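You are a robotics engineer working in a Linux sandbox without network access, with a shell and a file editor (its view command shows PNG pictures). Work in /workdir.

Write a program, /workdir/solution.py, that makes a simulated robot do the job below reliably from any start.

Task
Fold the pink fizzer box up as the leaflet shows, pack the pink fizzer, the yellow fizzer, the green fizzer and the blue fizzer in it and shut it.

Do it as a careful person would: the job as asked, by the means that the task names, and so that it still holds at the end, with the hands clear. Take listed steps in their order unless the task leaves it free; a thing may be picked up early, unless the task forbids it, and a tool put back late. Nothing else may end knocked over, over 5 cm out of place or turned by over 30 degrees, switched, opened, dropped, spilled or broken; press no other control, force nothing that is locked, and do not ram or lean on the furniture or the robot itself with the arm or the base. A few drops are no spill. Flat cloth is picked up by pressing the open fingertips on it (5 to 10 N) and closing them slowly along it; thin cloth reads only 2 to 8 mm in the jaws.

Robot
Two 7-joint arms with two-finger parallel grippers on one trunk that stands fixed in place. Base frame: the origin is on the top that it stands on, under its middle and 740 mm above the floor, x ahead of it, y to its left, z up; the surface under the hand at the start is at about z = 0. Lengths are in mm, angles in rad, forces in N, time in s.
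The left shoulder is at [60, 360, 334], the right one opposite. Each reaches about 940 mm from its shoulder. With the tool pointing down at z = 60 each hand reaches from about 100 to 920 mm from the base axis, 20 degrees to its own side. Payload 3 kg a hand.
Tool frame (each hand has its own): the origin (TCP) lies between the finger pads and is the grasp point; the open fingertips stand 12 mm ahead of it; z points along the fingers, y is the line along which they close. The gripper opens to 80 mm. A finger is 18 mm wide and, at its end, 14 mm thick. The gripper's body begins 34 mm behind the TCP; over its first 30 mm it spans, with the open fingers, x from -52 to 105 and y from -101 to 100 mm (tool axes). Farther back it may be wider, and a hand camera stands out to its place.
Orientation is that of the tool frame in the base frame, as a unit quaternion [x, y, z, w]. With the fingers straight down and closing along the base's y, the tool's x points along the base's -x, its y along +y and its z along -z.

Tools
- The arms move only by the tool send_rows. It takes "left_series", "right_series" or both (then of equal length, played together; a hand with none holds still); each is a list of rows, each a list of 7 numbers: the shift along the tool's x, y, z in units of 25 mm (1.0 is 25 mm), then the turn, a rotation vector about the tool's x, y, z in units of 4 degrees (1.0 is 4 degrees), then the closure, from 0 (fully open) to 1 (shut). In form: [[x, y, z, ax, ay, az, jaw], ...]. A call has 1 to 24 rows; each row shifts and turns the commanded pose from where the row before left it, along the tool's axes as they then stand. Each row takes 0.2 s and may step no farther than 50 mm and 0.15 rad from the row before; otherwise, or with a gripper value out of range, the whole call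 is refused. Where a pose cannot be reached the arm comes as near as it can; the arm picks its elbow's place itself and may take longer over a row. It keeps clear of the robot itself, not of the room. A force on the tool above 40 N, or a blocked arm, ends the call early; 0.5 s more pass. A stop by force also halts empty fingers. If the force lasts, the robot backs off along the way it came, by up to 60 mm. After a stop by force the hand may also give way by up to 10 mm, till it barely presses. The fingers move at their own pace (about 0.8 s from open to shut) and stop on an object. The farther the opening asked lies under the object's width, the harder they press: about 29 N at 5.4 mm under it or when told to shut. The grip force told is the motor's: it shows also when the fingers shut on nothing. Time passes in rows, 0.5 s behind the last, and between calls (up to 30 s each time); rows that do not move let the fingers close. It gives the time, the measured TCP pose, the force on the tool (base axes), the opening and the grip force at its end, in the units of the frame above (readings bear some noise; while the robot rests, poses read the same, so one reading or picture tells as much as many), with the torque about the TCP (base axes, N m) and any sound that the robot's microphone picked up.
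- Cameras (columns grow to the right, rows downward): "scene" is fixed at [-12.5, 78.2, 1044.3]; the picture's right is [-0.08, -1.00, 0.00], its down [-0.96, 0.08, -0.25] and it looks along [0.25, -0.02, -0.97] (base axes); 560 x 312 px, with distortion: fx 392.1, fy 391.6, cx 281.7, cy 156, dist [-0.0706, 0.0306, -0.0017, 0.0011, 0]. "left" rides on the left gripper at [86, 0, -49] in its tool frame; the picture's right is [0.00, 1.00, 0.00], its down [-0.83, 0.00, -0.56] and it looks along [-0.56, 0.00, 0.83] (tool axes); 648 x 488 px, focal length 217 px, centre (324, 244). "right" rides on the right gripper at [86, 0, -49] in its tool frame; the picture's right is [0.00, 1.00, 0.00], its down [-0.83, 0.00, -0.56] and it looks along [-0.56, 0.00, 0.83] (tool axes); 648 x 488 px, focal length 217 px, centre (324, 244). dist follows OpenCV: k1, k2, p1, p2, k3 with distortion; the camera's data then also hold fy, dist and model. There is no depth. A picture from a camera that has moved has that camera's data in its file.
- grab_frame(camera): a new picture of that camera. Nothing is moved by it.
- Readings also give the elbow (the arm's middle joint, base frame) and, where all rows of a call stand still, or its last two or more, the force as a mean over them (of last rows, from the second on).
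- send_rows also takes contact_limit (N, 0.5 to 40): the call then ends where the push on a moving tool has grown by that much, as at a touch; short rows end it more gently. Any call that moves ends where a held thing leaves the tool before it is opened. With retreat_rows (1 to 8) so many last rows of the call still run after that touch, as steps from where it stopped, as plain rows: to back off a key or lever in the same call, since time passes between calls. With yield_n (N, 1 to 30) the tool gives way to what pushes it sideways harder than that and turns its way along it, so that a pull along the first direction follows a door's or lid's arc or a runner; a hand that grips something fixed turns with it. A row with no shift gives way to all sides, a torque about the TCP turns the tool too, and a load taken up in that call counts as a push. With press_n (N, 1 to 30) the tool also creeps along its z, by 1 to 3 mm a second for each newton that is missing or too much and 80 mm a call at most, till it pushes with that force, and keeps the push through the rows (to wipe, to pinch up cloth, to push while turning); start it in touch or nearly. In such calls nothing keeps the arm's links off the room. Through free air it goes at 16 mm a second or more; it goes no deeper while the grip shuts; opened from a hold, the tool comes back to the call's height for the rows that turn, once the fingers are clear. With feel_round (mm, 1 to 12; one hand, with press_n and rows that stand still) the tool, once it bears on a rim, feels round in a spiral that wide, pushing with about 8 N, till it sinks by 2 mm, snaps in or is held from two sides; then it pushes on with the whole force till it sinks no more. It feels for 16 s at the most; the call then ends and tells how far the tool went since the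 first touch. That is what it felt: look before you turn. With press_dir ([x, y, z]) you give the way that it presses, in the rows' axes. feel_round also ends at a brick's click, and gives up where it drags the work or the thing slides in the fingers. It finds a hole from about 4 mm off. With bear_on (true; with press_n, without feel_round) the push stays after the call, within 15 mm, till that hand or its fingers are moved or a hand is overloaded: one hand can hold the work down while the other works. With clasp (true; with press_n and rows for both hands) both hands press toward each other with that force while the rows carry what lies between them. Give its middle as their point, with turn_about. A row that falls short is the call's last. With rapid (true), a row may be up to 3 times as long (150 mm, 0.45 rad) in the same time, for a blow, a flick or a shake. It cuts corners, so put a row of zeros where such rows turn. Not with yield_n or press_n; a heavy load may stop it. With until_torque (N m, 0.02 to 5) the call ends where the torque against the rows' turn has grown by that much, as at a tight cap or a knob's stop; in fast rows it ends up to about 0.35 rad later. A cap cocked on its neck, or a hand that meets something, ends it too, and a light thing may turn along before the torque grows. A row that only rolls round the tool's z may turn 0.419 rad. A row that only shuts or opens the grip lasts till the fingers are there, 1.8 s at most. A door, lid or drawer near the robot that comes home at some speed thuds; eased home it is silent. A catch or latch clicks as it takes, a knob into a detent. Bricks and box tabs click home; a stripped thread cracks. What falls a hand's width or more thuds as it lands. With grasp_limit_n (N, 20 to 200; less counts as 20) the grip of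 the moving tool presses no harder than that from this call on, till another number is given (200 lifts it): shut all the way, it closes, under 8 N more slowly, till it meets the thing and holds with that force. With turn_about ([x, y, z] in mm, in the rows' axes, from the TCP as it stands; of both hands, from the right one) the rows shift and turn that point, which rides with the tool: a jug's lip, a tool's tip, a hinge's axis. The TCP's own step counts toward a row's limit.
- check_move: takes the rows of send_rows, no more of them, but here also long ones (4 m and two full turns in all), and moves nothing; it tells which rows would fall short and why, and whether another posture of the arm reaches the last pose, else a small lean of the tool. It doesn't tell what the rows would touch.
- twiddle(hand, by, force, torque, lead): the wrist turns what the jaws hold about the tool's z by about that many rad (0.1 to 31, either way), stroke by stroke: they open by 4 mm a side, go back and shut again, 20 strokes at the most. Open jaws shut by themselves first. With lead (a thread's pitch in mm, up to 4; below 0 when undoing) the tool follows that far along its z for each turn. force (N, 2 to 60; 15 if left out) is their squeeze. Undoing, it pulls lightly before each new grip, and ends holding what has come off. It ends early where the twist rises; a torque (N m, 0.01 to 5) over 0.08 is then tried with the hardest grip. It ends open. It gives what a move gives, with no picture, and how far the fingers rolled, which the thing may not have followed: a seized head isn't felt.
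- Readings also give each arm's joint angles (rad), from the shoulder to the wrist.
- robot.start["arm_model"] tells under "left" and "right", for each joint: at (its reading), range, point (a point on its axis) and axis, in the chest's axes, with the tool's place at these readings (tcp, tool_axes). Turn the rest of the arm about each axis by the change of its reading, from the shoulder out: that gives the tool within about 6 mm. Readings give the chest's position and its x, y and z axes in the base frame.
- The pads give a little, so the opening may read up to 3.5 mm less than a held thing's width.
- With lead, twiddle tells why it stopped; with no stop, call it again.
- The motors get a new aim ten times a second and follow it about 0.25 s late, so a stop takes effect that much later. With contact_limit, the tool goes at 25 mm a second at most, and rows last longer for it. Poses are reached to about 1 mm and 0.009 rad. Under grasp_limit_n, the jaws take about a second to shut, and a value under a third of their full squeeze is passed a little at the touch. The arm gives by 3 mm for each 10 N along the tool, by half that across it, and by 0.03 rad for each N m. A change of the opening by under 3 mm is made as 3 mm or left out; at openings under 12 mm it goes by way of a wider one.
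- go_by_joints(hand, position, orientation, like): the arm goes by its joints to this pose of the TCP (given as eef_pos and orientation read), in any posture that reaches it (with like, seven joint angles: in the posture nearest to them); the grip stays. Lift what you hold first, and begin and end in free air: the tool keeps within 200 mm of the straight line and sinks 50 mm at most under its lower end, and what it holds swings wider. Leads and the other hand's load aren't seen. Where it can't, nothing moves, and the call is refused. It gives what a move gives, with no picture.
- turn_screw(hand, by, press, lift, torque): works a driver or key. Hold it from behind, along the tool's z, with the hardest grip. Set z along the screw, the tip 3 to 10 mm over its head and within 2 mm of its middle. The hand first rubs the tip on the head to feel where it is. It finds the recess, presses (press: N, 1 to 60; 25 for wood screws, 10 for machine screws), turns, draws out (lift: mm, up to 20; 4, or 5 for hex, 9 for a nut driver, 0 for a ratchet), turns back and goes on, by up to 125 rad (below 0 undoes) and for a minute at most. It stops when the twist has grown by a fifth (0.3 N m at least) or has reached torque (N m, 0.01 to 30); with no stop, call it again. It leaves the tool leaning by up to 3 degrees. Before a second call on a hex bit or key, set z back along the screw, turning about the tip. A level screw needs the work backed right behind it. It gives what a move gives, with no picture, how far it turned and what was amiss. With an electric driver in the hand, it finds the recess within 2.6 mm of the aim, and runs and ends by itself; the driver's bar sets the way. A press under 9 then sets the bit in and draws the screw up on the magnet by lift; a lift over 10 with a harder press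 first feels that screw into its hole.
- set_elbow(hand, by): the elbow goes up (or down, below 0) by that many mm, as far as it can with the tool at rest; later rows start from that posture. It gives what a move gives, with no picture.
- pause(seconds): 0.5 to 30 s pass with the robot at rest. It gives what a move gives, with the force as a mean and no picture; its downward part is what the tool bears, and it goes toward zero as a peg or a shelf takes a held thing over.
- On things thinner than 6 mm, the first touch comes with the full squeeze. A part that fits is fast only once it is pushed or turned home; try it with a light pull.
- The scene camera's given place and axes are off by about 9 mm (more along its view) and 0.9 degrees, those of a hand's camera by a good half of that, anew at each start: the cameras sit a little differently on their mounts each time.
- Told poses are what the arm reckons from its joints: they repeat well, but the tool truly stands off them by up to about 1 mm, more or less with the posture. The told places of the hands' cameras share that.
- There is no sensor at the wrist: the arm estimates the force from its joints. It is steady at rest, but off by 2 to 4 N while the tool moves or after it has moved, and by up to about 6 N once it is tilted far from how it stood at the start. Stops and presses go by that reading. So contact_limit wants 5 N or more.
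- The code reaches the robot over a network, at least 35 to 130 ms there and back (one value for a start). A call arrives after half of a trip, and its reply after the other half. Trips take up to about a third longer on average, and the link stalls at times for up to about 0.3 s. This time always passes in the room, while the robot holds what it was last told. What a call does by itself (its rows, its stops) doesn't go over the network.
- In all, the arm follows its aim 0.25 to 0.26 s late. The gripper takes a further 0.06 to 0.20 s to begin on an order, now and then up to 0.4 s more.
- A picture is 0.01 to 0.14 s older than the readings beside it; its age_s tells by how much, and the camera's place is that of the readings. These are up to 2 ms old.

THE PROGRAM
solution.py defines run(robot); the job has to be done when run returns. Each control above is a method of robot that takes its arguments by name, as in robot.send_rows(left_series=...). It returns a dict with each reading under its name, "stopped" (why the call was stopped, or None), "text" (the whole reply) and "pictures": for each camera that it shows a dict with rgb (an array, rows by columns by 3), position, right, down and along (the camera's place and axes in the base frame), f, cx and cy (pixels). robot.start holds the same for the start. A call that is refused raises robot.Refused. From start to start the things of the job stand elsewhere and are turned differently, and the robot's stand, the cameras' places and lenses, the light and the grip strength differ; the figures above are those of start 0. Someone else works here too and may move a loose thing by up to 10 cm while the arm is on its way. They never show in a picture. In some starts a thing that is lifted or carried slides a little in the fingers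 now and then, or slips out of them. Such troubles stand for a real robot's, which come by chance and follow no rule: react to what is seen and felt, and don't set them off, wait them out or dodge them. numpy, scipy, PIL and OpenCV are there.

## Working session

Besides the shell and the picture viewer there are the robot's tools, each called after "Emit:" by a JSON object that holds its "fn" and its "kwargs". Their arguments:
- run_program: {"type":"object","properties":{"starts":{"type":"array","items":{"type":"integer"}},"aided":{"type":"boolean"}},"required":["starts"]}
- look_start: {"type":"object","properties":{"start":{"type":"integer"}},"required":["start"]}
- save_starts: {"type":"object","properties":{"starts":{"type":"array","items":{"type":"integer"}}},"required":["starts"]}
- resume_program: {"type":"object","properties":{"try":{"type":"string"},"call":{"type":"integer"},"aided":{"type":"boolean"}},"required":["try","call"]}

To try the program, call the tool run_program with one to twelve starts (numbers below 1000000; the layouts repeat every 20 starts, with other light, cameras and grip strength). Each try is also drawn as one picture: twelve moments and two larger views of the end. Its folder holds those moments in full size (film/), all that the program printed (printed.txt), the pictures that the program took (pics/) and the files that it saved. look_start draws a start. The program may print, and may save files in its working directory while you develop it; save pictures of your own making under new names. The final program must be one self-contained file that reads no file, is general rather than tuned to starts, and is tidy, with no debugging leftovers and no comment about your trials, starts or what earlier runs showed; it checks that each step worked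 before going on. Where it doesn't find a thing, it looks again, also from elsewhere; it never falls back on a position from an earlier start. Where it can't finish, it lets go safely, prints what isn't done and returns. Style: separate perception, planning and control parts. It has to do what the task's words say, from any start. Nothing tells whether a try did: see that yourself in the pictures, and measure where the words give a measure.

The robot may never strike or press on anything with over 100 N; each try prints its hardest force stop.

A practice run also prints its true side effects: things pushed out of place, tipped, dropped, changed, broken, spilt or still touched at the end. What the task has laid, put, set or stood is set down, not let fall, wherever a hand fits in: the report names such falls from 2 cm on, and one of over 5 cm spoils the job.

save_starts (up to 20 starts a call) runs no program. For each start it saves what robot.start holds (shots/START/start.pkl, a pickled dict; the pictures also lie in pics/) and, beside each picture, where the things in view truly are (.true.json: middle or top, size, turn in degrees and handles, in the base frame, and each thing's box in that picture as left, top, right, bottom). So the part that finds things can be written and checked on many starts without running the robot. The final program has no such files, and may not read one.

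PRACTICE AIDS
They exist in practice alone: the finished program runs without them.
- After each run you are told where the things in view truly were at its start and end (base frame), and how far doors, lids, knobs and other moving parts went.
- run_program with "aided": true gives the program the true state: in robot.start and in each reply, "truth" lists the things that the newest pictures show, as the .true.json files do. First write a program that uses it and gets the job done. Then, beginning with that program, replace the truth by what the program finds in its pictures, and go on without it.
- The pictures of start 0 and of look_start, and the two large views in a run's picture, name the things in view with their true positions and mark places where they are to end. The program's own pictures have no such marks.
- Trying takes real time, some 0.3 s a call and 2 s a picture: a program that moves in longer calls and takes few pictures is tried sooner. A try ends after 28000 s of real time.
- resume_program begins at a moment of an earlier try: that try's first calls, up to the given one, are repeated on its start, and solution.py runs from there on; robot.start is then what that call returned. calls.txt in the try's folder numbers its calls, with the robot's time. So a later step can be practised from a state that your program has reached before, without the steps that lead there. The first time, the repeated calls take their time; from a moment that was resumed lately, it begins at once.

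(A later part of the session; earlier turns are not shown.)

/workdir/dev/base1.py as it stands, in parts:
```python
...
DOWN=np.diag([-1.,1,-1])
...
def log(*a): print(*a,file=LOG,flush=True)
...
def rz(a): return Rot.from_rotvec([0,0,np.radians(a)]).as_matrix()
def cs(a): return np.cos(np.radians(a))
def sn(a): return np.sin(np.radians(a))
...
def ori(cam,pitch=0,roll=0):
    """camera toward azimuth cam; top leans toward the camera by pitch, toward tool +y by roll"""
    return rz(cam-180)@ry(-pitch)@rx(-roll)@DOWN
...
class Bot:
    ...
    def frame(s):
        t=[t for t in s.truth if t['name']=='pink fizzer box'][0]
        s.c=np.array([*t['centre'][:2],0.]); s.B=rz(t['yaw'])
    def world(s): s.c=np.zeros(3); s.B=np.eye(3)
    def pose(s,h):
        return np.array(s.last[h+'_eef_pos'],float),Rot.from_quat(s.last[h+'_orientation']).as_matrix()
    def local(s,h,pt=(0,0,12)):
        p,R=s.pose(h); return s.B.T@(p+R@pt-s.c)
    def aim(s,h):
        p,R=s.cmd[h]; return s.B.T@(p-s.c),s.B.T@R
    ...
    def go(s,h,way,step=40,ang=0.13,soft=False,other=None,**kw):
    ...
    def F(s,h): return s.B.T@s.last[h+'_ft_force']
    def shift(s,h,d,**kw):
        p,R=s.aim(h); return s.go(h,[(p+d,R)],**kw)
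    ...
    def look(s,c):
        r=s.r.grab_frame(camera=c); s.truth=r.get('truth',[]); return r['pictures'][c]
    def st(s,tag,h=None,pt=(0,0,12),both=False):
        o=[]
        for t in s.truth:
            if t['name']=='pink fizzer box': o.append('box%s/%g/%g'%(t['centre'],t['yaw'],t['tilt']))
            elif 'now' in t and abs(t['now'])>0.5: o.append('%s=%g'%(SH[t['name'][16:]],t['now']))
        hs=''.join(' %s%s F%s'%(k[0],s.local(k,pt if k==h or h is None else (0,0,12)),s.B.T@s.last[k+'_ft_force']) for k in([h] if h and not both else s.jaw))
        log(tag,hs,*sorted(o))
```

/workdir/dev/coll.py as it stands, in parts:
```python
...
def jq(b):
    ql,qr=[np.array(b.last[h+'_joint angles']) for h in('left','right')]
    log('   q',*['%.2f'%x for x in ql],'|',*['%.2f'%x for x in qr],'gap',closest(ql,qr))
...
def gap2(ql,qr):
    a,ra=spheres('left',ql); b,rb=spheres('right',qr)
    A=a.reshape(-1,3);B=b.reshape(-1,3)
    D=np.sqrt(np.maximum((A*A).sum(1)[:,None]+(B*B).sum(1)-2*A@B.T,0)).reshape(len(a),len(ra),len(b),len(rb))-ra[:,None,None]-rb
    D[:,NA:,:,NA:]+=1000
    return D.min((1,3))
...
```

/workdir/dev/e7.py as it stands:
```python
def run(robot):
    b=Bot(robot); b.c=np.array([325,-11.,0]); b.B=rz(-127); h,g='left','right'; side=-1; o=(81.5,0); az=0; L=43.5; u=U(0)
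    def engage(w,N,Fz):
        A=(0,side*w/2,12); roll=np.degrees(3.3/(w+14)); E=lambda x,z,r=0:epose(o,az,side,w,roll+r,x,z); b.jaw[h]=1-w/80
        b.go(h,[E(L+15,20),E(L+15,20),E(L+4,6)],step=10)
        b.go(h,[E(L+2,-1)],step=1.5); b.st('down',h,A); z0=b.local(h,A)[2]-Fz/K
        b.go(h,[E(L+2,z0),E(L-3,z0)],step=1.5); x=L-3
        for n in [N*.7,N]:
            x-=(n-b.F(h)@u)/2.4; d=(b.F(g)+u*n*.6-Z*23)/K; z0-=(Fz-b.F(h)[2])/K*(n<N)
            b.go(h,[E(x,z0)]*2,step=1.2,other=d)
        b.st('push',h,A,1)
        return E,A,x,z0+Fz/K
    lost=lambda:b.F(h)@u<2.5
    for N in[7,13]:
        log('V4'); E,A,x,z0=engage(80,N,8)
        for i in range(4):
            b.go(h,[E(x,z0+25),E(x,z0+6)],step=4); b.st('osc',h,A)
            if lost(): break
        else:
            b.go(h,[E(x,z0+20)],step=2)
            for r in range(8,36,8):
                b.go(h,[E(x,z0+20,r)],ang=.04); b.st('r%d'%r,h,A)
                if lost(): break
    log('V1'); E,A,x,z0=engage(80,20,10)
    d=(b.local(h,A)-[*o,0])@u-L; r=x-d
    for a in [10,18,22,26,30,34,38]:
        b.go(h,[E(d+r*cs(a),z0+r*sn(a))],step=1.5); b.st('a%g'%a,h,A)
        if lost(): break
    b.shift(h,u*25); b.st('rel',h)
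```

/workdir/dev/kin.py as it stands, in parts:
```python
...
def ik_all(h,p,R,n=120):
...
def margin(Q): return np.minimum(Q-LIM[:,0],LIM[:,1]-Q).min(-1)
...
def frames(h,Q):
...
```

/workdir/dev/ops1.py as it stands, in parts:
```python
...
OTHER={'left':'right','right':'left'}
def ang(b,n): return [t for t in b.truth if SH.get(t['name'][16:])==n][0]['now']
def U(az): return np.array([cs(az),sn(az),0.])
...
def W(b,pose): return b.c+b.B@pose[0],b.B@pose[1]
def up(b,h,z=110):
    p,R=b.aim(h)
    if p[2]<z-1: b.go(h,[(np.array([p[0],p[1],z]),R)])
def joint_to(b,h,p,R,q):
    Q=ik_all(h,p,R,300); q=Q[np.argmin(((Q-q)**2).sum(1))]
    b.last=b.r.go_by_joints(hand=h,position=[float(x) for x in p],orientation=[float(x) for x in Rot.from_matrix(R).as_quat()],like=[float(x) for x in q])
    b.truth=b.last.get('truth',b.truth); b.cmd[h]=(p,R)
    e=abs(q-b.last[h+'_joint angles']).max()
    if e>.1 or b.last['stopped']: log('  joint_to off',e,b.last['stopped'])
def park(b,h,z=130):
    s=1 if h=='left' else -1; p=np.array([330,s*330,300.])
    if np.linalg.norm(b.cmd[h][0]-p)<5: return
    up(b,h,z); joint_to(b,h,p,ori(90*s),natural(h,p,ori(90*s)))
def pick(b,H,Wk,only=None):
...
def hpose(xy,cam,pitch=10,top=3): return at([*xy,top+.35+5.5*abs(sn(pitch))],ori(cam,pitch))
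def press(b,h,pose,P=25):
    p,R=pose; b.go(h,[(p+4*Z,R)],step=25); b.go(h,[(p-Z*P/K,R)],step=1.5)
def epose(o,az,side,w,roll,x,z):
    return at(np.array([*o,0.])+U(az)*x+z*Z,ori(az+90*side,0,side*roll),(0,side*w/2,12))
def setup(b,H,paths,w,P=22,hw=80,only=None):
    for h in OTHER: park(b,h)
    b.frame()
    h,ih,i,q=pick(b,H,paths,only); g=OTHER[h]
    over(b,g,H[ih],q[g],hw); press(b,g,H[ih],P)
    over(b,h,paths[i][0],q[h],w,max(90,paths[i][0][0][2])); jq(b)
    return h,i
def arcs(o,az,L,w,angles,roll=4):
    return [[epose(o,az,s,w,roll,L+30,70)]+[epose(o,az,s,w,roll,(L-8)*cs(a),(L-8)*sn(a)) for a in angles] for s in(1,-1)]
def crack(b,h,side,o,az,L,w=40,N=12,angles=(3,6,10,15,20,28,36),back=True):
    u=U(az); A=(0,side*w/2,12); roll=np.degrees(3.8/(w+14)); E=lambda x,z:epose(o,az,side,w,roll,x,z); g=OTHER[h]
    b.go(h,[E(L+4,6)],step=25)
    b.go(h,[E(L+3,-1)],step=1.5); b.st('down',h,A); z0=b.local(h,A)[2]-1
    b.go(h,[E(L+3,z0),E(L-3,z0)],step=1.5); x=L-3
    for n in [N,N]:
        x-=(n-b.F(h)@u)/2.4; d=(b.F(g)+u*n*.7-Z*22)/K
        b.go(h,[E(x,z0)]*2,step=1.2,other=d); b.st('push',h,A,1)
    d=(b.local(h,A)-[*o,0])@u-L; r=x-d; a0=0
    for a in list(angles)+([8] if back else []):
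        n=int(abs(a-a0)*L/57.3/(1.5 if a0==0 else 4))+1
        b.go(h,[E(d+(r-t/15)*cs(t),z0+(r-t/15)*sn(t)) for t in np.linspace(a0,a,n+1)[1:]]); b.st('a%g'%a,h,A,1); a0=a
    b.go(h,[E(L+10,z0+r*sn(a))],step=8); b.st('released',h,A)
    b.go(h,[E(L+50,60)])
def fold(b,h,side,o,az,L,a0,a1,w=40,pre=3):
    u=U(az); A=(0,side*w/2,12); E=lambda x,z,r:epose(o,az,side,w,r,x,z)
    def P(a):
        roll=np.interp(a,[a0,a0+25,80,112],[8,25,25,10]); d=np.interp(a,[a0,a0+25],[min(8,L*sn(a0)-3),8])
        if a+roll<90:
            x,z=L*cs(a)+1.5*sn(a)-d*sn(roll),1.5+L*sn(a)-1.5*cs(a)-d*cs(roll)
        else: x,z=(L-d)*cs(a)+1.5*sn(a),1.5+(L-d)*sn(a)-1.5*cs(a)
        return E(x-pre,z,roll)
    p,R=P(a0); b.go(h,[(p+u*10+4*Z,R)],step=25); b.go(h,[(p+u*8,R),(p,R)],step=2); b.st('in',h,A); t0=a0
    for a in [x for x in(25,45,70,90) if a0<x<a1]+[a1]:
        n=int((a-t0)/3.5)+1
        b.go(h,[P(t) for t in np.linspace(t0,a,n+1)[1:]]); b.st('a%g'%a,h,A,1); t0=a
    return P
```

Emit:
{"fn": "resume_program", "kwargs": {"try": "022_start2", "call": 17, "aided": true}}

```text
start 2: the simulator could not run this start; take another
```

```bash
cd /workdir; dev/lg
```

```text
(no output)
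```

Emit:
{"fn": "resume_program", "kwargs": {"try": "022_start2", "call": 18, "aided": true}}

```text
start 2: the program ran to its end; ended at 40 s after 3 calls; force stops 0; side effects: fizzer box is still touched; picture: runs/028_start2/film.png
truly, at the start (base frame, mm): pink fizzer box middle [314.0, -41.0, 2.0], turned -126.0 degrees; pink fizzer middle [286.0, 306.0, 13.0], turned 44.0 degrees; pink fizzer box inside top [315.0, -42.0, 3.0], turned -126.0 degrees; yellow fizzer middle [340.0, 359.0, 13.0], turned 44.0 degrees; green fizzer middle [233.0, 361.0, 13.0], turned 44.0 degrees; blue fizzer middle [288.0, 414.0, 13.0], turned 44.0 degrees; fizzer box leaflet middle [592.0, 205.0, 133.0], turned -92.0 degrees; fizzer tray middle [287.0, 360.0, 6.0], turned 44.0 degrees; pink fizzer box left back ear middle [451.0, -14.0, 2.0], turned to 0.0 degrees (shut 90.0, open 0.0); pink fizzer box left lid wing middle [521.0, -77.0, 2.0], turned to 0.0 degrees (shut 90.0, open 0.0); pink fizzer box left side middle [375.0, 42.0, 2.0], turned to 0.0 degrees (shut 90.0, open 0.0); pink fizzer box back wall middle [391.0, -97.0, 2.0], turned to -0.0 degrees (shut 90.0, open 0.0); pink fizzer box lid middle [464.0, -151.0, 2.0], turned to 0.0 degrees (shut 90.0, open 0.0); pink fizzer box left front ear middle [296.0, 100.0, 2.0], turned to -0.0 degrees (shut 90.0, open 0.0); pink fizzer box lid flap middle [534.0, -202.0, 2.0], turned to 0.0 degrees (shut 90.0, open 0.0); pink fizzer box front wall middle [236.0, 16.0, 2.0], turned to -0.0 degrees (shut 90.0, open 0.0)
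truly, at the end (base frame, mm): pink fizzer box middle [325.0, -12.0, 2.0], turned -127.0 degrees; pink fizzer middle [286.0, 306.0, 13.0], turned 44.0 degrees; pink fizzer box inside top [326.0, -13.0, 3.0], turned -127.0 degrees; yellow fizzer middle [340.0, 359.0, 13.0], turned 44.0 degrees; green fizzer middle [233.0, 361.0, 13.0], turned 44.0 degrees; blue fizzer middle [288.0, 414.0, 13.0], turned 44.0 degrees; pink fizzer box left side middle [386.0, 71.0, 2.0], turned to 0.1 degrees (shut 90.0, open 0.0); pink fizzer box left back ear middle [462.0, 14.0, 2.0], turned to 0.1 degrees (shut 90.0, open 0.0); pink fizzer box left front ear middle [308.0, 129.0, 2.0], turned to 0.0 degrees (shut 90.0, open 0.0); pink fizzer box back wall middle [402.0, -69.0, 2.0], turned to 0.1 degrees (shut 90.0, open 0.0); pink fizzer box front wall middle [248.0, 45.0, 2.0], turned to 0.0 degrees (shut 90.0, open 0.0); pink fizzer box wall top middle [228.0, 60.0, 2.0], turned to 0.0 degrees (shut 90.0, open 0.0); pink fizzer box inner wall middle [208.0, 75.0, 2.0], turned to 0.0 degrees (shut 90.0, open 0.0); pink fizzer box right side middle [263.0, -95.0, 2.0], turned to 0.1 degrees (shut 90.0, open 0.0); pink fizzer box right back ear middle [340.0, -151.0, 2.0], turned to 0.1 degrees (shut 90.0, open 0.0); pink fizzer box left lid wing middle [532.0, -49.0, 2.0], turned to 0.0 degrees (shut 90.0, open 0.0)
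truly, parts that move: pink fizzer box left back ear turns from 90 (shut) to 0 (open) degrees: 0 at the start, 0 to 0.1 on the way, 0.1 at the end; pink fizzer box left lid wing turns from 90 (shut) to 0 (open) degrees: 0 at the start, 0 to 0 on the way, 0 at the end; pink fizzer box left side turns from 90 (shut) to 0 (open) degrees: 0 at the start, 0 to 0.1 on the way, 0.1 at the end; pink fizzer box back wall turns from 90 (shut) to 0 (open) degrees: -0 at the start, -0 to 0.1 on the way, 0.1 at the end; pink fizzer box lid turns from 90 (shut) to 0 (open) degrees: 0 at the start, 0 to 0 on the way, 0 at the end; pink fizzer box left front ear turns from 90 (shut) to 0 (open) degrees: -0 at the start, -0 to -0 on the way, 0 at the end; pink fizzer box lid flap turns from 90 (shut) to 0 (open) degrees: 0 at the start, 0 to 0 on the way, 0 at the end; pink fizzer box front wall turns from 90 (shut) to 0 (open) degrees: -0 at the start, -0 to -0 on the way, 0 at the end
```

```bash
cd /workdir; dev/lg
```

```text
V4
   ! left hand out of reach, approached as far as the arm can: row 20 (row 20: the arm would meet the other arm; short by 6.0 mm and 0.017 rad)
ABORT  l[-135.2 -110.   151.1] F[-1.7 -0.3  1.5] r[-57.9   0.2   5.1] F[ 9.1  0.6 21.5] box[325.0, -12.0, 2.0]/-127/0
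   q 0.33 -0.37 0.40 2.96 0.24 0.53 -0.71 | 0.83 0.58 0.08 2.12 -0.07 0.75 -3.10 gap 2 L7[  0.  72. -60.] R4[ 0. 80.  0.]
```

```bash
cd /workdir && python3 - <<'EOF'
s=open('dev/e7.py').read()
s=s.replace("b=Bot(robot); b.c=np.array([325,-11.,0]); b.B=rz(-127); h,g='left','right'; side=-1; o=(81.5,0); az=0; L=43.5; u=U(0)",
"b=Bot(robot); b.frame(); o=(81.5,0); az=0; L=43.5; u=U(0)\n    h,i=setup(b,[hpose((-64,0),180,18)],arcs(o,az,L,80,[0,35]),80); g=OTHER[h]; side=1-2*i")
open('dev/e7.py','w').write(s)
EOF
dev/mk e7
```

```text
(no output)
```

Emit:
{"fn": "resume_program", "kwargs": {"try": "017_start2", "call": 11, "aided": true}}

```text
start 2: the program ran to its end; ended at 77 s after 27 calls; force stops 1, the hardest at 40 N; side effects: fizzer box is still touched; picture: runs/029_start2/film.png
truly, at the start (base frame, mm): pink fizzer box middle [314.0, -41.0, 2.0], turned -126.0 degrees; pink fizzer middle [286.0, 306.0, 13.0], turned 44.0 degrees; pink fizzer box inside top [315.0, -42.0, 3.0], turned -126.0 degrees; yellow fizzer middle [340.0, 359.0, 13.0], turned 44.0 degrees; green fizzer middle [233.0, 361.0, 13.0], turned 44.0 degrees; blue fizzer middle [288.0, 414.0, 13.0], turned 44.0 degrees; fizzer box leaflet middle [592.0, 205.0, 133.0], turned -92.0 degrees; fizzer tray middle [287.0, 360.0, 6.0], turned 44.0 degrees; pink fizzer box left back ear middle [451.0, -14.0, 2.0], turned to 0.0 degrees (shut 90.0, open 0.0); pink fizzer box left lid wing middle [521.0, -77.0, 2.0], turned to 0.0 degrees (shut 90.0, open 0.0); pink fizzer box left side middle [375.0, 42.0, 2.0], turned to 0.0 degrees (shut 90.0, open 0.0); pink fizzer box back wall middle [391.0, -97.0, 2.0], turned to -0.0 degrees (shut 90.0, open 0.0); pink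 fizzer box lid middle [464.0, -151.0, 2.0], turned to 0.0 degrees (shut 90.0, open 0.0); pink fizzer box left front ear middle [296.0, 100.0, 2.0], turned to -0.0 degrees (shut 90.0, open 0.0); pink fizzer box lid flap middle [534.0, -202.0, 2.0], turned to 0.0 degrees (shut 90.0, open 0.0); pink fizzer box front wall middle [236.0, 16.0, 2.0], turned to -0.0 degrees (shut 90.0, open 0.0)
truly, at the end (base frame, mm): pink fizzer box middle [324.0, -12.0, 2.0], turned -127.0 degrees; pink fizzer middle [286.0, 306.0, 13.0], turned 44.0 degrees; pink fizzer box inside top [326.0, -13.0, 3.0], turned -127.0 degrees; yellow fizzer middle [340.0, 359.0, 13.0], turned 44.0 degrees; green fizzer middle [233.0, 361.0, 13.0], turned 44.0 degrees; blue fizzer middle [288.0, 414.0, 13.0], turned 44.0 degrees; pink fizzer box left side middle [386.0, 71.0, 2.0], turned to 1.3 degrees (shut 90.0, open 0.0); pink fizzer box right side middle [263.0, -94.0, 2.0], turned to 0.0 degrees (shut 90.0, open 0.0); pink fizzer box left back ear middle [462.0, 14.0, 2.0], turned to 0.3 degrees (shut 90.0, open 0.0); pink fizzer box left front ear middle [308.0, 129.0, 2.0], turned to 0.1 degrees (shut 90.0, open 0.0); pink fizzer box right back ear middle [339.0, -151.0, 2.0], turned to 0.0 degrees (shut 90.0, open 0.0); pink fizzer box right front ear middle [184.0, -36.0, 2.0], turned to 0.1 degrees (shut 90.0, open 0.0); pink fizzer box back wall middle [401.0, -69.0, 2.0], turned to 0.8 degrees (shut 90.0, open 0.0); pink fizzer box front wall middle [248.0, 46.0, 2.0], turned to 0.4 degrees (shut 90.0, open 0.0); pink fizzer box wall top middle [228.0, 61.0, 2.0], turned to -0.0 degrees (shut 90.0, open 0.0); pink fizzer box inner wall middle [208.0, 75.0, 2.0], turned to -0.0 degrees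 (shut 90.0, open 0.0)
truly, parts that move: pink fizzer box left back ear turns from 90 (shut) to 0 (open) degrees: 0 at the start, 0 to 0.7 on the way, 0.3 at the end; pink fizzer box left lid wing turns from 90 (shut) to 0 (open) degrees: 0 at the start, 0 to 0 on the way, 0 at the end; pink fizzer box left side turns from 90 (shut) to 0 (open) degrees: 0 at the start, 0 to 4.4 on the way, 1.3 at the end; pink fizzer box back wall turns from 90 (shut) to 0 (open) degrees: -0 at the start, -0 to 1.5 on the way, 0.8 at the end; pink fizzer box lid turns from 90 (shut) to 0 (open) degrees: 0 at the start, 0 to 0 on the way, -0 at the end; pink fizzer box left front ear turns from 90 (shut) to 0 (open) degrees: -0 at the start, -0 to 0.1 on the way, 0.1 at the end; pink fizzer box lid flap turns from 90 (shut) to 0 (open) degrees: 0 at the start, 0 to 0 on the way, 0 at the end; pink fizzer box front wall turns from 90 (shut) to 0 (open) degrees: -0 at the start, -0 to 0.8 on the way, 0.4 at the end
```

```bash
cd /workdir; dev/lg
```

```text
pick ('left', 0, 0) gap 35
   q 2.00 0.46 -0.76 2.33 0.50 0.56 -2.94 | 0.98 0.59 -0.06 2.10 0.05 0.76 -3.18 gap 30 L5[-88.   0. -36.] R4[   0.    0. -220.]
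V4
down  l[127.6   0.6   1.4] F[ 0.1 -0.   4.5] box[325.0, -11.0, 2.0]/-127/0
push  l[123.1   0.7   1.5] F[ 5.2 -0.7  7.3] r[-65.6   0.4   5. ] F[-3.1 -0.2 19.4] box[326.0, -11.0, 2.0]/-127/0
osc  l[120.1   0.4   6.9] F[-1.5  1.2  1.3] LBe=0.7 Ls=1.6 box[325.0, -11.0, 2.0]/-127/0 bw=1.3
V4
down  l[127.4   0.4   1.4] F[-0.7 -1.6  6. ] LBe=0.7 Ls=1.6 box[325.0, -11.0, 2.0]/-127/0 bw=1.2
push  l[123.2   0.4   1.6] F[11.4  0.5  6.2] r[-65.3   0.3   4.9] F[-7.1  1.1 21.8] LBe=0.7 Ls=1.5 box[325.0, -11.0, 1.0]/-127/0 bw=1.2
osc  l[122.9   0.    8. ] F[9.8 0.6 0.6] LBe=0.7 Ls=1.7 Rs=7.3 box[325.0, -11.0, 2.0]/-127/0 fw=0.7
osc  l[122.8  -0.    8.1] F[ 9.9 -0.2  0.6] LBe=0.7 Ls=1.7 Rs=7.4 box[325.0, -11.0, 2.0]/-127/0 fw=0.8
osc  l[122.7  -0.    7.7] F[10.6 -0.4 -0.3] LBe=0.7 Ls=1.6 Rs=7.4 box[325.0, -11.0, 2.0]/-127/0 fw=0.8
osc  l[122.6  -0.1   7.9] F[10.6 -1.   0.6] LBe=0.7 Ls=1.6 Rs=7.4 box[325.0, -11.0, 2.0]/-127/0 fw=0.8
r8  l[121.5  -0.3  22.3] F[ 6.9 -0.9 -0.5] LBe=0.7 Ls=4.4 Rs=7.8 box[325.0, -10.0, 8.0]/-127/4 bw=1.5 fw=0.8
r16  l[121.2  -0.2  22.3] F[ 7.8 -0.9 -0.6] LBe=0.7 Ls=4.3 Rs=7.9 box[325.0, -10.0, 7.0]/-127/4 bw=1.4 fw=0.8
   ! stopped in row 2 (right hand): the force on the tool passed its limit at 40 N (the readings are from after the stop); the commanded pose is now the measured one
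ABORT  l[83.  -0.4 34.2] F[-1.2 -1.2 -0.3] r[-64.8   0.1   5.5] F[ 1.8  1.  -2.6] Ls=1.3 box[324.0, -12.0, 2.0]/-127/0 bw=0.9
   q 2.08 0.67 -0.81 2.29 0.40 0.61 -2.81 | 0.98 0.58 -0.05 2.12 0.05 0.73 -3.17 gap 41 L7[  0.  72. -60.] R7[-38.   0. -72.]
```

```bash
cd /workdir && python3 - <<'EOF'
s=open('dev/ops1.py').read()
i=s.index('def crack'); j=s.index('def fold')
s=s[:i]+'''def repress(b,g,P,lat=np.zeros(3)):
    for i in range(3):
        d=(b.F(g)-lat-Z*P)/K
        if np.linalg.norm(d)<2: break
        b.shift(g,d,step=1.5,soft=True)
def crack(b,h,side,o,az,L,N=19,top=34,P=21,Fz=8,w=80,step=1.5):
    u=U(az); A=(0,side*w/2,12); roll=np.degrees(3.3/(w+14)); E=lambda x,z:epose(o,az,side,w,roll,x,z); g=OTHER[h]
    for attempt in range(5):
        b.go(h,[(b.aim(h)[0]+u*12+Z*3,b.aim(h)[1])]*(attempt>0)+[E(L+8,12),E(L+4,5)],step=15); repress(b,g,P)
        if not b.go(h,[E(L+2.5,-1)],step=1.5,soft=True): continue
        z0=b.local(h,A)[2]-Fz/K; x=L-3
        if not b.go(h,[E(x,z0)],step=1.5,soft=True): continue
        for n in [N*.7,N]:
            x-=(n-b.F(h)@u)/2.4; d=(b.F(g)+u*n*.6-Z*P)/K; z0-=(Fz-b.F(h)[2])/K*(n<N)
            if not b.go(h,[E(x,z0)]*2,step=1.2,other=d,soft=True): break
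        else:
            b.st('push',h,A,1); z0+=Fz/K
            d=(b.local(h,A)-[*o,0])@u-L; r=x-d
            ok=b.go(h,[E(d+L*cs(t)-(L-r),z0+L*sn(t)) for t in np.linspace(0,top,int(top*L/57.3/step)+1)],soft=True); b.st('top',h,A,1)
            if ok and b.F(h)@u>3: break
    b.shift(h,u*20,step=5); b.st('released',h,A); repress(b,g,16)
    return d
'''+s[j:]
open('dev/ops1.py','w').write(s)
EOF
cat > dev/e6.py <<'EOF'
def run(robot):
    b=Bot(robot); b.frame()
    for s,az,n in[(1,0,'Rs'),(-1,180,'Ls')]:
        h,i=setup(b,[hpose((-64*s,0),az+180,18)] if s==1 else [hpose((-66*s,0),az+180,3)],arcs((81.5*s,0),az,43.5,80,[0,35]),80)
        d=crack(b,h,1-2*i,(81.5*s,0),az,43.5); b.jaw[h]=1-30/80; b.shift(h,U(az)*25,step=5)
        if ang(b,n)<4: return
        fold(b,h,1-2*i,((82.5+d)*s,0),az,43.5,ang(b,n),110,w=30)
        if s==1:
            b.last=robot.pause(seconds=10); b.truth=b.last['truth']; b.st('10s',h)
        b.shift(h,U(az)*22,step=5); b.st('released',h); b.shift(h,Z*15); b.shift(h,U(az)*50+Z*20)
        park(b,h)
    for h in OTHER: park(b,h)
    b.st('end')
EOF
dev/mk e6
```

```text
(no output)
```

Emit:
{"fn": "resume_program", "kwargs": {"try": "017_start2", "call": 11, "aided": true}}

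```text
start 2: the program crashed; ended at 98 s after 36 calls; force stops 0; side effects: fizzer box is still touched; picture: runs/030_start2/film.png
truly, at the start (base frame, mm): pink fizzer box middle [314.0, -41.0, 2.0], turned -126.0 degrees; pink fizzer middle [286.0, 306.0, 13.0], turned 44.0 degrees; pink fizzer box inside top [315.0, -42.0, 3.0], turned -126.0 degrees; yellow fizzer middle [340.0, 359.0, 13.0], turned 44.0 degrees; green fizzer middle [233.0, 361.0, 13.0], turned 44.0 degrees; blue fizzer middle [288.0, 414.0, 13.0], turned 44.0 degrees; fizzer box leaflet middle [592.0, 205.0, 133.0], turned -92.0 degrees; fizzer tray middle [287.0, 360.0, 6.0], turned 44.0 degrees; pink fizzer box left back ear middle [451.0, -14.0, 2.0], turned to 0.0 degrees (shut 90.0, open 0.0); pink fizzer box left lid wing middle [521.0, -77.0, 2.0], turned to 0.0 degrees (shut 90.0, open 0.0); pink fizzer box left side middle [375.0, 42.0, 2.0], turned to 0.0 degrees (shut 90.0, open 0.0); pink fizzer box back wall middle [391.0, -97.0, 2.0], turned to -0.0 degrees (shut 90.0, open 0.0); pink fizzer box lid middle [464.0, -151.0, 2.0], turned to 0.0 degrees (shut 90.0, open 0.0); pink fizzer box left front ear middle [296.0, 100.0, 2.0], turned to -0.0 degrees (shut 90.0, open 0.0); pink fizzer box lid flap middle [534.0, -202.0, 2.0], turned to 0.0 degrees (shut 90.0, open 0.0); pink fizzer box front wall middle [236.0, 16.0, 2.0], turned to -0.0 degrees (shut 90.0, open 0.0)
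truly, at the end (base frame, mm): pink fizzer box middle [324.0, -13.0, 2.0], turned -127.0 degrees; pink fizzer middle [286.0, 306.0, 13.0], turned 44.0 degrees; pink fizzer box inside top [325.0, -14.0, 3.0], turned -127.0 degrees; yellow fizzer middle [340.0, 359.0, 13.0], turned 44.0 degrees; green fizzer middle [233.0, 361.0, 13.0], turned 44.0 degrees; blue fizzer middle [288.0, 414.0, 13.0], turned 44.0 degrees; pink fizzer box left side middle [385.0, 69.0, 2.0], turned to 1.4 degrees (shut 90.0, open 0.0); pink fizzer box left back ear middle [461.0, 12.0, 2.0], turned to 0.1 degrees (shut 90.0, open 0.0); pink fizzer box left front ear middle [307.0, 128.0, 2.0], turned to 0.0 degrees (shut 90.0, open 0.0); pink fizzer box right side middle [270.0, -85.0, 22.0], turned to 67.7 degrees (shut 90.0, open 0.0); pink fizzer box front wall middle [247.0, 44.0, 2.0], turned to 0.2 degrees (shut 90.0, open 0.0); pink fizzer box back wall middle [400.0, -70.0, 2.0], turned to 0.2 degrees (shut 90.0, open 0.0); pink fizzer box wall top middle [227.0, 59.0, 2.0], turned to 0.0 degrees (shut 90.0, open 0.0); pink fizzer box right back ear middle [346.0, -142.0, 21.0], turned to 0.1 degrees (shut 90.0, open 0.0); pink fizzer box right front ear middle [192.0, -27.0, 21.0], turned to -0.0 degrees (shut 90.0, open 0.0); pink fizzer box inner wall middle [207.0, 73.0, 2.0], turned to -0.0 degrees (shut 90.0, open 0.0)
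truly, parts that move: pink fizzer box left back ear turns from 90 (shut) to 0 (open) degrees: 0 at the start, 0 to 0.1 on the way, 0.1 at the end; pink fizzer box left lid wing turns from 90 (shut) to 0 (open) degrees: 0 at the start, 0 to 0 on the way, 0 at the end; pink fizzer box left side turns from 90 (shut) to 0 (open) degrees: 0 at the start, 0 to 1.4 on the way, 1.4 at the end; pink fizzer box back wall turns from 90 (shut) to 0 (open) degrees: -0 at the start, -0 to 0.4 on the way, 0.2 at the end; pink fizzer box lid turns from 90 (shut) to 0 (open) degrees: 0 at the start, 0 to 0 on the way, -0 at the end; pink fizzer box left front ear turns from 90 (shut) to 0 (open) degrees: -0 at the start, -0 to -0 on the way, 0 at the end; pink fizzer box lid flap turns from 90 (shut) to 0 (open) degrees: 0 at the start, 0 to 0 on the way, 0 at the end; pink fizzer box front wall turns from 90 (shut) to 0 (open) degrees: -0 at the start, -0 to 0.2 on the way, 0.2 at the end
Traceback (most recent call last):
  File "solution.py", line 257, in run
    park(b,h)
    ~~~~^^^^^
  File "solution.py", line 185, in park
    up(b,h,z); joint_to(b,h,p,ori(90*s),natural(h,p,ori(90*s)))
               ~~~~~~~~^^^^^^^^^^^^^^^^^^^^^^^^^^^^^^^^^^^^^^^^
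  File "solution.py", line 178, in joint_to
    b.last=b.r.go_by_joints(hand=h,position=[float(x) for x in p],orientation=[float(x) for x in Rot.from_matrix(R).as_quat()],like=[float(x) for x in q])
           ~~~~~~~~~~~~~~~~^^^^^^^^^^^^^^^^^^^^^^^^^^^^^^^^^^^^^^^^^^^^^^^^^^^^^^^^^^^^^^^^^^^^^^^^^^^^^^^^^^^^^^^^^^^^^^^^^^^^^^^^^^^^^^^^^^^^^^^^^^^^^^^
Refused: it found no way there; nothing moved
```

```bash
cd /workdir; dev/lg
```

```text
pick ('left', 0, 0) gap 35
   q 2.00 0.46 -0.76 2.33 0.51 0.56 -2.94 | 0.98 0.59 -0.05 2.10 0.04 0.76 -3.17 gap 30 L5[-88.   0. -36.] R4[   0.    0. -220.]
push  l[122.6   0.    1.6] F[17.9  0.2  2.9] r[-66.1  -0.    5. ] F[-11.5  -1.2  17.8] box[326.0, -11.0, 2.0]/-127/0
top  l[107.4   0.3  25.7] F[-1.  -0.6  0.9] r[-64.3   0.    4.8] F[-6.8 -1.1 19.9] Ls=1.4 Rs=6.1 box[324.0, -12.0, 2.0]/-127/0
push  l[124.2   0.1   1.5] F[16.9 -0.8  5. ] r[-64.1  -0.    4.7] F[-8.7 -1.6 21.2] Ls=1.4 Rs=6.1 box[324.0, -12.0, 1.0]/-127/0
top  l[112.7  -0.1  27.6] F[ 8.3 -1.2  2.6] r[-64.1  -0.    4.7] F[-10.5  -0.2  20.5] Ls=1.4 Rs=45 box[324.0, -12.0, 2.0]/-127/0
released  l[128.8  -0.2  25.4] F[-0.4 -0.5  0.8] Ls=1.4 Rs=18.7 box[324.0, -13.0, 2.0]/-127/0
in  l[121.7  -0.    7.3] F[4.2 1.2 1.4] Ls=1.4 Rs=20.6 box[324.0, -13.0, 2.0]/-127/0
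a25  l[119.3   0.1  12.2] F[ 5.  -2.2  1.2] r[-63.1  -0.2   5. ] F[-2.9 -0.6 19. ] Ls=1.4 Rs=27.7 box[324.0, -13.0, 2.0]/-127/0
a45  l[109.1   0.1  24.3] F[ 4.1 -1.2 -0.7] r[-63.1  -0.2   5. ] F[-2.6 -0.6 19.6] Ls=1.4 Rs=46.1 box[324.0, -13.0, 2.0]/-127/0
a70  l[94.6 -0.2 35.2] F[ 4.8 -1.6 -1. ] r[-63.1  -0.1   5.1] F[-2.9 -0.7 19.3] Ls=1.4 Rs=70 box[324.0, -13.0, 3.0]/-127/1
a90  l[81.4  0.  37.2] F[ 2.9 -2.5 -0.6] r[-63.1  -0.1   5.1] F[-2.9 -0.7 19.1] Ls=1.4 Rs=93.3 box[324.0, -13.0, 2.0]/-127/1
a110  l[68.3  0.  36.2] F[2.5 0.5 0.8] r[-63.1  -0.2   5. ] F[-2.7 -0.5 19.7] Ls=1.4 Rs=115.1 box[324.0, -13.0, 2.0]/-127/0
10s  l[53.4 -0.1 38.9] F[2.1 0.3 0.6] Ls=1.4 Rs=115.4 box[324.0, -13.0, 2.0]/-127/0
released  l[74.9 -0.1 37.9] F[-0.3 -0.9 -0.5] Ls=1.4 Rs=81.1 box[324.0, -13.0, 2.0]/-127/0
```

```bash
cd /workdir && python3 - <<'EOF'
s=open('dev/ops1.py').read()
i=s.index('def fold')
s=s[:i]+'''def fold(b,h,side,o,az,L,a0,a1,w=40,pre=2,marks=(45,90,120,135)):
    u=U(az); A=(0,side*w/2,12); E=lambda x,z,r:epose(o,az,side,w,r,x,z)
    def P(a):
        roll=np.interp(a,[a0,a0+25,80,112],[8,20,20,10]); d=np.interp(a,[a0,a0+25],[min(8,L*sn(a0)-3),8])
        if a+roll<90:
            x,z=L*cs(a)+1.5*sn(a)-d*sn(roll),1.5+L*sn(a)-1.5*cs(a)-d*cs(roll)
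        else: x,z=(L-d)*cs(a)+1.5*sn(a),1.5+(L-d)*sn(a)-1.5*cs(a)
        return E(x-pre*(a<90),z,roll)
    p,R=P(a0); b.go(h,[(p+u*10+4*Z,R)],step=25); b.go(h,[(p+u*8,R),(p,R)],step=3); t0=a0
    for a in [x for x in marks if a0<x<a1]+[a1]:
        n=int((a-t0)*L/57.3/4)+1
        b.go(h,[P(t) for t in np.linspace(t0,a,n+1)[1:]]); b.st('a%g'%a,h,A); t0=a
    return P
def overview(b):
    park(b,'left')
    b.world(); b.go('right',[(np.array([330,-230,330.]),ori(-90))]); b.go('right',[(np.array([320,-40,330.]),ori(-90,-34))])
    b.look('right'); b.frame(); log(len(b.truth),[t['name'][16:] for t in b.truth])
EOF'''[:-3]
open('dev/ops1.py','w').write(s)
EOF
cat > dev/e6.py <<'EOF'
def run(robot):
    b=Bot(robot)
    b.go('right',[([330,-260,330],rz(90)@DOWN)])
    b.go('left',[([330,260,330],rz(-90)@DOWN)])
    overview(b); h='right'
    H=hpose((0,0),90,0); b.go(h,[(H[0]+60*Z,H[1])]); press(b,h,H,12)
    b.shift(h,b.B.T@[48,-50,0],step=3,soft=True); up(b,h)
    for s,az,n,only in[(1,0,'Rs','right'),(-1,180,'Ls','left')]:
        h,i=setup(b,[hpose((-64*s,0),az+180,18)] if s==1 else [hpose((-66*s,0),az+180,3)],arcs((81.5*s,0),az,43.5,80,[0,35]),80,only=only)
        d=crack(b,h,1-2*i,(81.5*s,0),az,43.5); b.jaw[h]=1-20/80; b.shift(h,U(az)*30,step=8)
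        if ang(b,n)<4: return
        P=fold(b,h,1-2*i,((82.5+d)*s,0),az,43.5,ang(b,n),70,w=20)
        b.go(h,[P(25)],step=8); b.shift(h,Z*25); b.shift(h,U(az)*50+Z*20); jq(b)
        park(b,h)
    for h in OTHER: park(b,h)
    b.st('end')
EOF
dev/mk e6
```

```text
(no output)
```

Emit:
{"fn": "run_program", "kwargs": {"starts": [11], "aided": true}}

```text
start 11: the program crashed; ended at 32 s after 17 calls; force stops 0; side effects: fizzer box is still touched; picture: runs/031_start11/film.png
truly, at the start (base frame, mm): pink fizzer box middle [262.0, 1.0, 2.0], turned -154.0 degrees; pink fizzer middle [386.0, 295.0, 13.0], turned 49.0 degrees; pink fizzer box inside top [262.0, 0.0, 3.0], turned -154.0 degrees; yellow fizzer middle [437.0, 352.0, 13.0], turned 49.0 degrees; green fizzer middle [329.0, 345.0, 13.0], turned 49.0 degrees; blue fizzer middle [380.0, 402.0, 13.0], turned 49.0 degrees; fizzer box leaflet middle [623.0, 221.0, 133.0], turned -90.0 degrees; fizzer tray middle [383.0, 348.0, 6.0], turned 49.0 degrees; pink fizzer box left back ear middle [395.0, -40.0, 2.0], turned to 0.0 degrees (shut 90.0, open 0.0); pink fizzer box left side middle [355.0, 46.0, 2.0], turned to 0.0 degrees (shut 90.0, open 0.0); pink fizzer box left front ear middle [312.0, 134.0, 2.0], turned to -0.0 degrees (shut 90.0, open 0.0); pink fizzer box left lid wing middle [427.0, -129.0, 2.0], turned to 0.0 degrees (shut 90.0, open 0.0); pink fizzer box back wall middle [303.0, -85.0, 2.0], turned to -0.0 degrees (shut 90.0, open 0.0)
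truly, at the end (base frame, mm): pink fizzer box middle [302.0, -38.0, 2.0], turned -155.0 degrees; pink fizzer middle [386.0, 295.0, 13.0], turned 49.0 degrees; pink fizzer box inside top [303.0, -40.0, 3.0], turned -155.0 degrees; yellow fizzer middle [437.0, 352.0, 13.0], turned 49.0 degrees; green fizzer middle [329.0, 345.0, 13.0], turned 49.0 degrees; blue fizzer middle [380.0, 402.0, 13.0], turned 49.0 degrees; pink fizzer box left side middle [396.0, 5.0, 2.0], turned to 0.1 degrees (shut 90.0, open 0.0); pink fizzer box left front ear middle [355.0, 93.0, 2.0], turned to 0.0 degrees (shut 90.0, open 0.0); pink fizzer box left back ear middle [435.0, -82.0, 2.0], turned to 0.1 degrees (shut 90.0, open 0.0); pink fizzer box front wall middle [262.0, 49.0, 2.0], turned to 0.0 degrees (shut 90.0, open 0.0); pink fizzer box back wall middle [342.0, -126.0, 2.0], turned to 0.1 degrees (shut 90.0, open 0.0); pink fizzer box wall top middle [252.0, 71.0, 2.0], turned to -0.0 degrees (shut 90.0, open 0.0); pink fizzer box inner wall middle [242.0, 94.0, 2.0], turned to -0.0 degrees (shut 90.0, open 0.0); pink fizzer box right side middle [208.0, -81.0, 2.0], turned to 0.2 degrees (shut 90.0, open 0.0); pink fizzer box left lid wing middle [466.0, -172.0, 2.0], turned to 0.0 degrees (shut 90.0, open 0.0); pink fizzer box right front ear middle [168.0, 8.0, 2.0], turned to 0.0 degrees (shut 90.0, open 0.0)
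truly, parts that move: pink fizzer box left back ear turns from 90 (shut) to 0 (open) degrees: 0 at the start, 0 to 0.1 on the way, 0.1 at the end; pink fizzer box left side turns from 90 (shut) to 0 (open) degrees: 0 at the start, 0 to 0.1 on the way, 0.1 at the end; pink fizzer box left front ear turns from 90 (shut) to 0 (open) degrees: -0 at the start, -0 to -0 on the way, 0 at the end; pink fizzer box left lid wing turns from 90 (shut) to 0 (open) degrees: 0 at the start, 0 to 0 on the way, 0 at the end; pink fizzer box back wall turns from 90 (shut) to 0 (open) degrees: -0 at the start, -0 to 0.1 on the way, 0.1 at the end; pink fizzer box lid flap turns from 90 (shut) to 0 (open) degrees: 0 at the start, 0 to 0 on the way, 0 at the end; pink fizzer box right lid wing turns from 90 (shut) to 0 (open) degrees: 0 at the start, 0 to 0 on the way, 0 at the end; pink fizzer box lid turns from 90 (shut) to 0 (open) degrees: 0 at the start, 0 to 0 on the way, -0 at the end
Traceback (most recent call last):
  File "solution.py", line 259, in run
    h,i=setup(b,[hpose((-64*s,0),az+180,18)] if s==1 else [hpose((-66*s,0),az+180,3)],arcs((81.5*s,0),az,43.5,80,[0,35]),80,only=only)
        ~~~~~^^^^^^^^^^^^^^^^^^^^^^^^^^^^^^^^^^^^^^^^^^^^^^^^^^^^^^^^^^^^^^^^^^^^^^^^^^^^^^^^^^^^^^^^^^^^^^^^^^^^^^^^^^^^^^^^^^^^^^^^^
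  File "solution.py", line 208, in setup
    over(b,h,paths[i][0],q[h],w,max(90,paths[i][0][0][2])); jq(b)
    ~~~~^^^^^^^^^^^^^^^^^^^^^^^^^^^^^^^^^^^^^^^^^^^^^^^^^^
  File "solution.py", line 197, in over
    joint_to(b,h,*W(b,(np.array([*pose[0][:2],z]),pose[1])),q); b.jaw[h]=1-w/80
    ~~~~~~~~^^^^^^^^^^^^^^^^^^^^^^^^^^^^^^^^^^^^^^^^^^^^^^^^^^
  File "solution.py", line 178, in joint_to
    b.last=b.r.go_by_joints(hand=h,position=[float(x) for x in p],orientation=[float(x) for x in Rot.from_matrix(R).as_quat()],like=[float(x) for x in q])
           ~~~~~~~~~~~~~~~~^^^^^^^^^^^^^^^^^^^^^^^^^^^^^^^^^^^^^^^^^^^^^^^^^^^^^^^^^^^^^^^^^^^^^^^^^^^^^^^^^^^^^^^^^^^^^^^^^^^^^^^^^^^^^^^^^^^^^^^^^^^^^^^
Refused: it found no way there; nothing moved
```

```bash
cd /workdir; dev/lg
```

```text
16 ['', '', 'inside', '', '', '', '', 'back wall', 'left back ear', 'left side', 'lid', 'left lid wing', 'right back ear', 'left front ear', 'right side', 'front wall']
pick ('right', 0, 1) gap 44
```

```bash
cd /workdir && cat runs/031_start11/calls.txt | tr '\n' ';'; cat > dev/e7.py <<'EOF'
def run(robot):
    b=Bot(robot); b.frame(); h='right'; jq(b)
    ql=np.array(b.last['left_joint angles'])
    path=arcs((81.5,0),0,43.5,80,[0,35])
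    _,ih,i,q=pick(b,[hpose((-64,0),180,18)],path,'right'); q=q['right']; p,R=W(b,path[i][0])
    def attempt(tag,p,R,q):
        Q=ik_all(h,p,R,300)
        if not len(Q): log(tag,'noik'); return
        q=Q[np.argmin(((Q-q)**2).sum(1))]; q0=np.array(b.last[h+'_joint angles']); T=np.linspace(q0,q,30)
        t0=b.last['time_s']
        try: joint_to(b,h,p,R,q); ok='ok %.1f'%(b.last['time_s']-t0)
        except robot.Refused as e: ok=str(e)
        log(tag,p,*['%.2f'%x for x in q],'m%.2f'%margin(q),'gap end %.0f path %.0f'%(gap2(ql,q).min(),gap2(ql,T).min()),'zmin %.0f'%frames(h,T)[7][0][:,2].min(),ok)
    for d in[(60,-60,120),(30,-30,60),(0,0,60),(0,0,30),(0,0,10),(30,0,10),(60,10,10),(80,20,10),(100,30,10),(100,30,40),(100,30,70)]:
        attempt(str(d),p+d,R,q)
    b.shift(h,[80,0,0]); up(b,h); up(b,'left'); b.world()
    b.go('left',[([330,300,250],b.aim('left')[1])]); b.go('right',[([330,-300,250],b.aim('right')[1])])
    for k in OTHER: park(b,k)
    rng=np.random.default_rng(0); D=[]
    for n in range(16):
        rows={}; rec={}
        for k,s in[('left',1),('right',-1)]:
            p=np.array([rng.uniform(300,380),s*rng.uniform(170,260),rng.uniform(150,300)]); R=ori(90*s+rng.uniform(-75,75),rng.uniform(-20,20),rng.uniform(-20,20))
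            p0,R0=b.aim(k); rv=Rot.from_matrix(R0.T@R).as_rotvec()
            way=[(p0+(p-p0)*t,R0@Rot.from_rotvec(rv*t).as_matrix()) for t in np.arange(1,21)/20]
            rec[k]=[np.array(b.last[k+'_joint angles']),way]; rows[k+'_series']=b.rows(k,way,ang=.149)
        b.last=robot.send_rows(**rows)
        for k in OTHER: rec[k].append(np.array(b.last[k+'_joint angles']))
        if 'out of reach' in b.last['text']:
            log(b.last['text'].split('\n')[0]); b.cmd={k:b.pose(k) for k in OTHER}
        else: D.append(rec)
    pickle.dump(D,open('ik.pkl','wb'))
EOF
dev/mk e7
```

```text
1 3.3 s send_rows;2 6.5 s send_rows;3 7.5 s go_by_joints;4 8.3 s send_rows;5 10.0 s send_rows;6 10.1 s grab_frame;7 12.3 s send_rows;8 13.5 s send_rows;9 15.3 s send_rows;10 20.8 s send_rows;11 22.0 s send_rows;12 22.8 s send_rows;13 25.1 s go_by_joints;14 28.1 s go_by_joints;15 29.4 s send_rows;16 31.6 s send_rows;
```

Emit:
{"fn": "resume_program", "kwargs": {"try": "031_start11", "call": 16, "aided": true}}

```text
start 11: the program ran to its end; ended at 39 s after 14 calls; force stops 0; side effects: fizzer box is still touched; picture: runs/032_start11/film.png
truly, at the start (base frame, mm): pink fizzer box middle [262.0, 1.0, 2.0], turned -154.0 degrees; pink fizzer middle [386.0, 295.0, 13.0], turned 49.0 degrees; pink fizzer box inside top [262.0, 0.0, 3.0], turned -154.0 degrees; yellow fizzer middle [437.0, 352.0, 13.0], turned 49.0 degrees; green fizzer middle [329.0, 345.0, 13.0], turned 49.0 degrees; blue fizzer middle [380.0, 402.0, 13.0], turned 49.0 degrees; fizzer box leaflet middle [623.0, 221.0, 133.0], turned -90.0 degrees; fizzer tray middle [383.0, 348.0, 6.0], turned 49.0 degrees; pink fizzer box left back ear middle [395.0, -40.0, 2.0],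 turned to 0.0 degrees (shut 90.0, open 0.0); pink fizzer box left side middle [355.0, 46.0, 2.0], turned to 0.0 degrees (shut 90.0, open 0.0); pink fizzer box left front ear middle [312.0, 134.0, 2.0], turned to -0.0 degrees (shut 90.0, open 0.0); pink fizzer box left lid wing middle [427.0, -129.0, 2.0], turned to 0.0 degrees (shut 90.0, open 0.0); pink fizzer box back wall middle [303.0, -85.0, 2.0], turned to -0.0 degrees (shut 90.0, open 0.0)
truly, at the end (base frame, mm): pink fizzer box middle [302.0, -39.0, 2.0], turned -155.0 degrees; pink fizzer middle [386.0, 295.0, 13.0], turned 49.0 degrees; pink fizzer box inside top [303.0, -40.0, 3.0], turned -155.0 degrees; yellow fizzer middle [437.0, 352.0, 13.0], turned 49.0 degrees; green fizzer middle [329.0, 345.0, 13.0], turned 49.0 degrees; blue fizzer middle [380.0, 402.0, 13.0], turned 49.0 degrees; pink fizzer box left side middle [396.0, 4.0, 2.0], turned to 0.2 degrees (shut 90.0, open 0.0); pink fizzer box right side middle [209.0, -82.0, 2.0], turned to 0.2 degrees (shut 90.0, open 0.0); pink fizzer box left front ear middle [356.0, 93.0, 2.0], turned to 0.0 degrees (shut 90.0, open 0.0); pink fizzer box left back ear middle [436.0, -82.0, 2.0], turned to 0.1 degrees (shut 90.0, open 0.0); pink fizzer box front wall middle [263.0, 48.0, 2.0], turned to 0.0 degrees (shut 90.0, open 0.0); pink fizzer box back wall middle [342.0, -126.0, 2.0], turned to 0.1 degrees (shut 90.0, open 0.0); pink fizzer box right back ear middle [248.0, -168.0, 2.0], turned to 0.1 degrees (shut 90.0, open 0.0); pink fizzer box wall top middle [252.0, 71.0, 2.0], turned to -0.0 degrees (shut 90.0, open 0.0); pink fizzer box right front ear middle [168.0, 7.0, 2.0], turned to -0.0 degrees (shut 90.0, open 0.0); pink fizzer box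 inner wall middle [242.0, 93.0, 2.0], turned to -0.0 degrees (shut 90.0, open 0.0)
truly, parts that move: pink fizzer box left back ear turns from 90 (shut) to 0 (open) degrees: 0 at the start, 0 to 0.1 on the way, 0.1 at the end; pink fizzer box left side turns from 90 (shut) to 0 (open) degrees: 0 at the start, 0 to 0.2 on the way, 0.2 at the end; pink fizzer box left front ear turns from 90 (shut) to 0 (open) degrees: -0 at the start, -0 to -0 on the way, 0 at the end; pink fizzer box left lid wing turns from 90 (shut) to 0 (open) degrees: 0 at the start, 0 to 0 on the way, 0 at the end; pink fizzer box back wall turns from 90 (shut) to 0 (open) degrees: -0 at the start, -0 to 0.1 on the way, 0.1 at the end; pink fizzer box lid flap turns from 90 (shut) to 0 (open) degrees: 0 at the start, 0 to 0 on the way, 0 at the end; pink fizzer box right lid wing turns from 90 (shut) to 0 (open) degrees: 0 at the start, 0 to 0 on the way, 0 at the end; pink fizzer box lid turns from 90 (shut) to 0 (open) degrees: 0 at the start, 0 to 0 on the way, -0 at the end
```

```bash
cd /workdir; dev/lg
```

```text
   q 0.04 0.66 0.68 2.35 -0.32 0.42 -1.77 | 0.11 -0.91 -0.00 2.91 -0.00 1.14 -1.46 gap 277 L5[-88.   0. -36.] R7[-38.   0. -52.]
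pick ('right', 0, 1) gap 44
(60, -60, 120) [ 256.9 -147.   204.8] -1.41 1.14 2.05 2.97 -1.10 1.20 -3.55 m0.06 gap end 70 path 70 zmin 72 it found no way there; nothing moved
(30, -30, 60) [ 226.9 -117.   144.8] -1.19 0.90 1.84 2.98 -1.27 0.94 -3.34 m0.06 gap end 53 path 53 zmin 54 it found no way there; nothing moved
(0, 0, 60) [196.9 -87.  144.8] -1.01 0.84 1.84 2.95 -1.24 0.90 -3.21 m0.09 gap end 32 path 32 zmin 56 it found no way there; nothing moved
(0, 0, 30) [196.9 -87.  114.8] -0.91 0.72 1.69 2.93 -1.33 0.76 -3.15 m0.10 gap end 39 path 39 zmin 50 it found no way there; nothing moved
(0, 0, 10) [196.9 -87.   94.8] -0.81 0.58 1.58 2.92 -1.36 0.61 -3.11 m0.12 gap end 48 path 48 zmin 50 it found no way there; nothing moved
(30, 0, 10) [226.9 -87.   94.8] -0.83 0.63 1.53 2.87 -1.37 0.66 -3.19 m0.16 gap end 41 path 41 zmin 49 it found no way there; nothing moved
(60, 10, 10) [256.9 -77.   94.8] -0.78 0.61 1.46 2.80 -1.33 0.64 -3.27 m0.23 gap end 25 path 25 zmin 54 ok 3.8
(80, 20, 10) [276.9 -67.   94.8] -0.73 0.63 1.41 2.75 -1.31 0.66 -3.30 m0.29 gap end 3 path 3 zmin 95 ok 0.9
(100, 30, 10) [296.9 -57.   94.8] -0.68 0.65 1.37 2.69 -1.30 0.68 -3.34 m0.31 gap end -19 path -19 zmin 95 it found no way there; nothing moved
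(100, 30, 40) [296.9 -57.  124.8] -0.82 0.69 1.54 2.71 -1.22 0.76 -3.40 m0.25 gap end -9 path -9 zmin 95 it found no way there; nothing moved
(100, 30, 70) [296.9 -57.  154.8] -0.93 0.76 1.69 2.71 -1.16 0.87 -3.44 m0.21 gap end -11 path -11 zmin 95 it found no way there; nothing moved
   ! right hand out of reach, approached as far as the arm can: row 2 (row 2: the arm would meet the robot's body; short by 40.0 mm and 0.0 rad)
ABORT  l[-63.9   0.7   6.3] F[ 4.  -7.2 29.2] r[74.3 15.7 83.1] F[-1.1 -1.   1.8] box[302.0, -39.0, 2.0]/-155/0
   q 0.04 0.66 0.68 2.35 -0.32 0.42 -1.77 | -0.87 0.18 1.66 2.91 -0.88 0.27 -3.51 gap 36 L7[-38.   0. -72.] R7[  0.  72. -60.]
```

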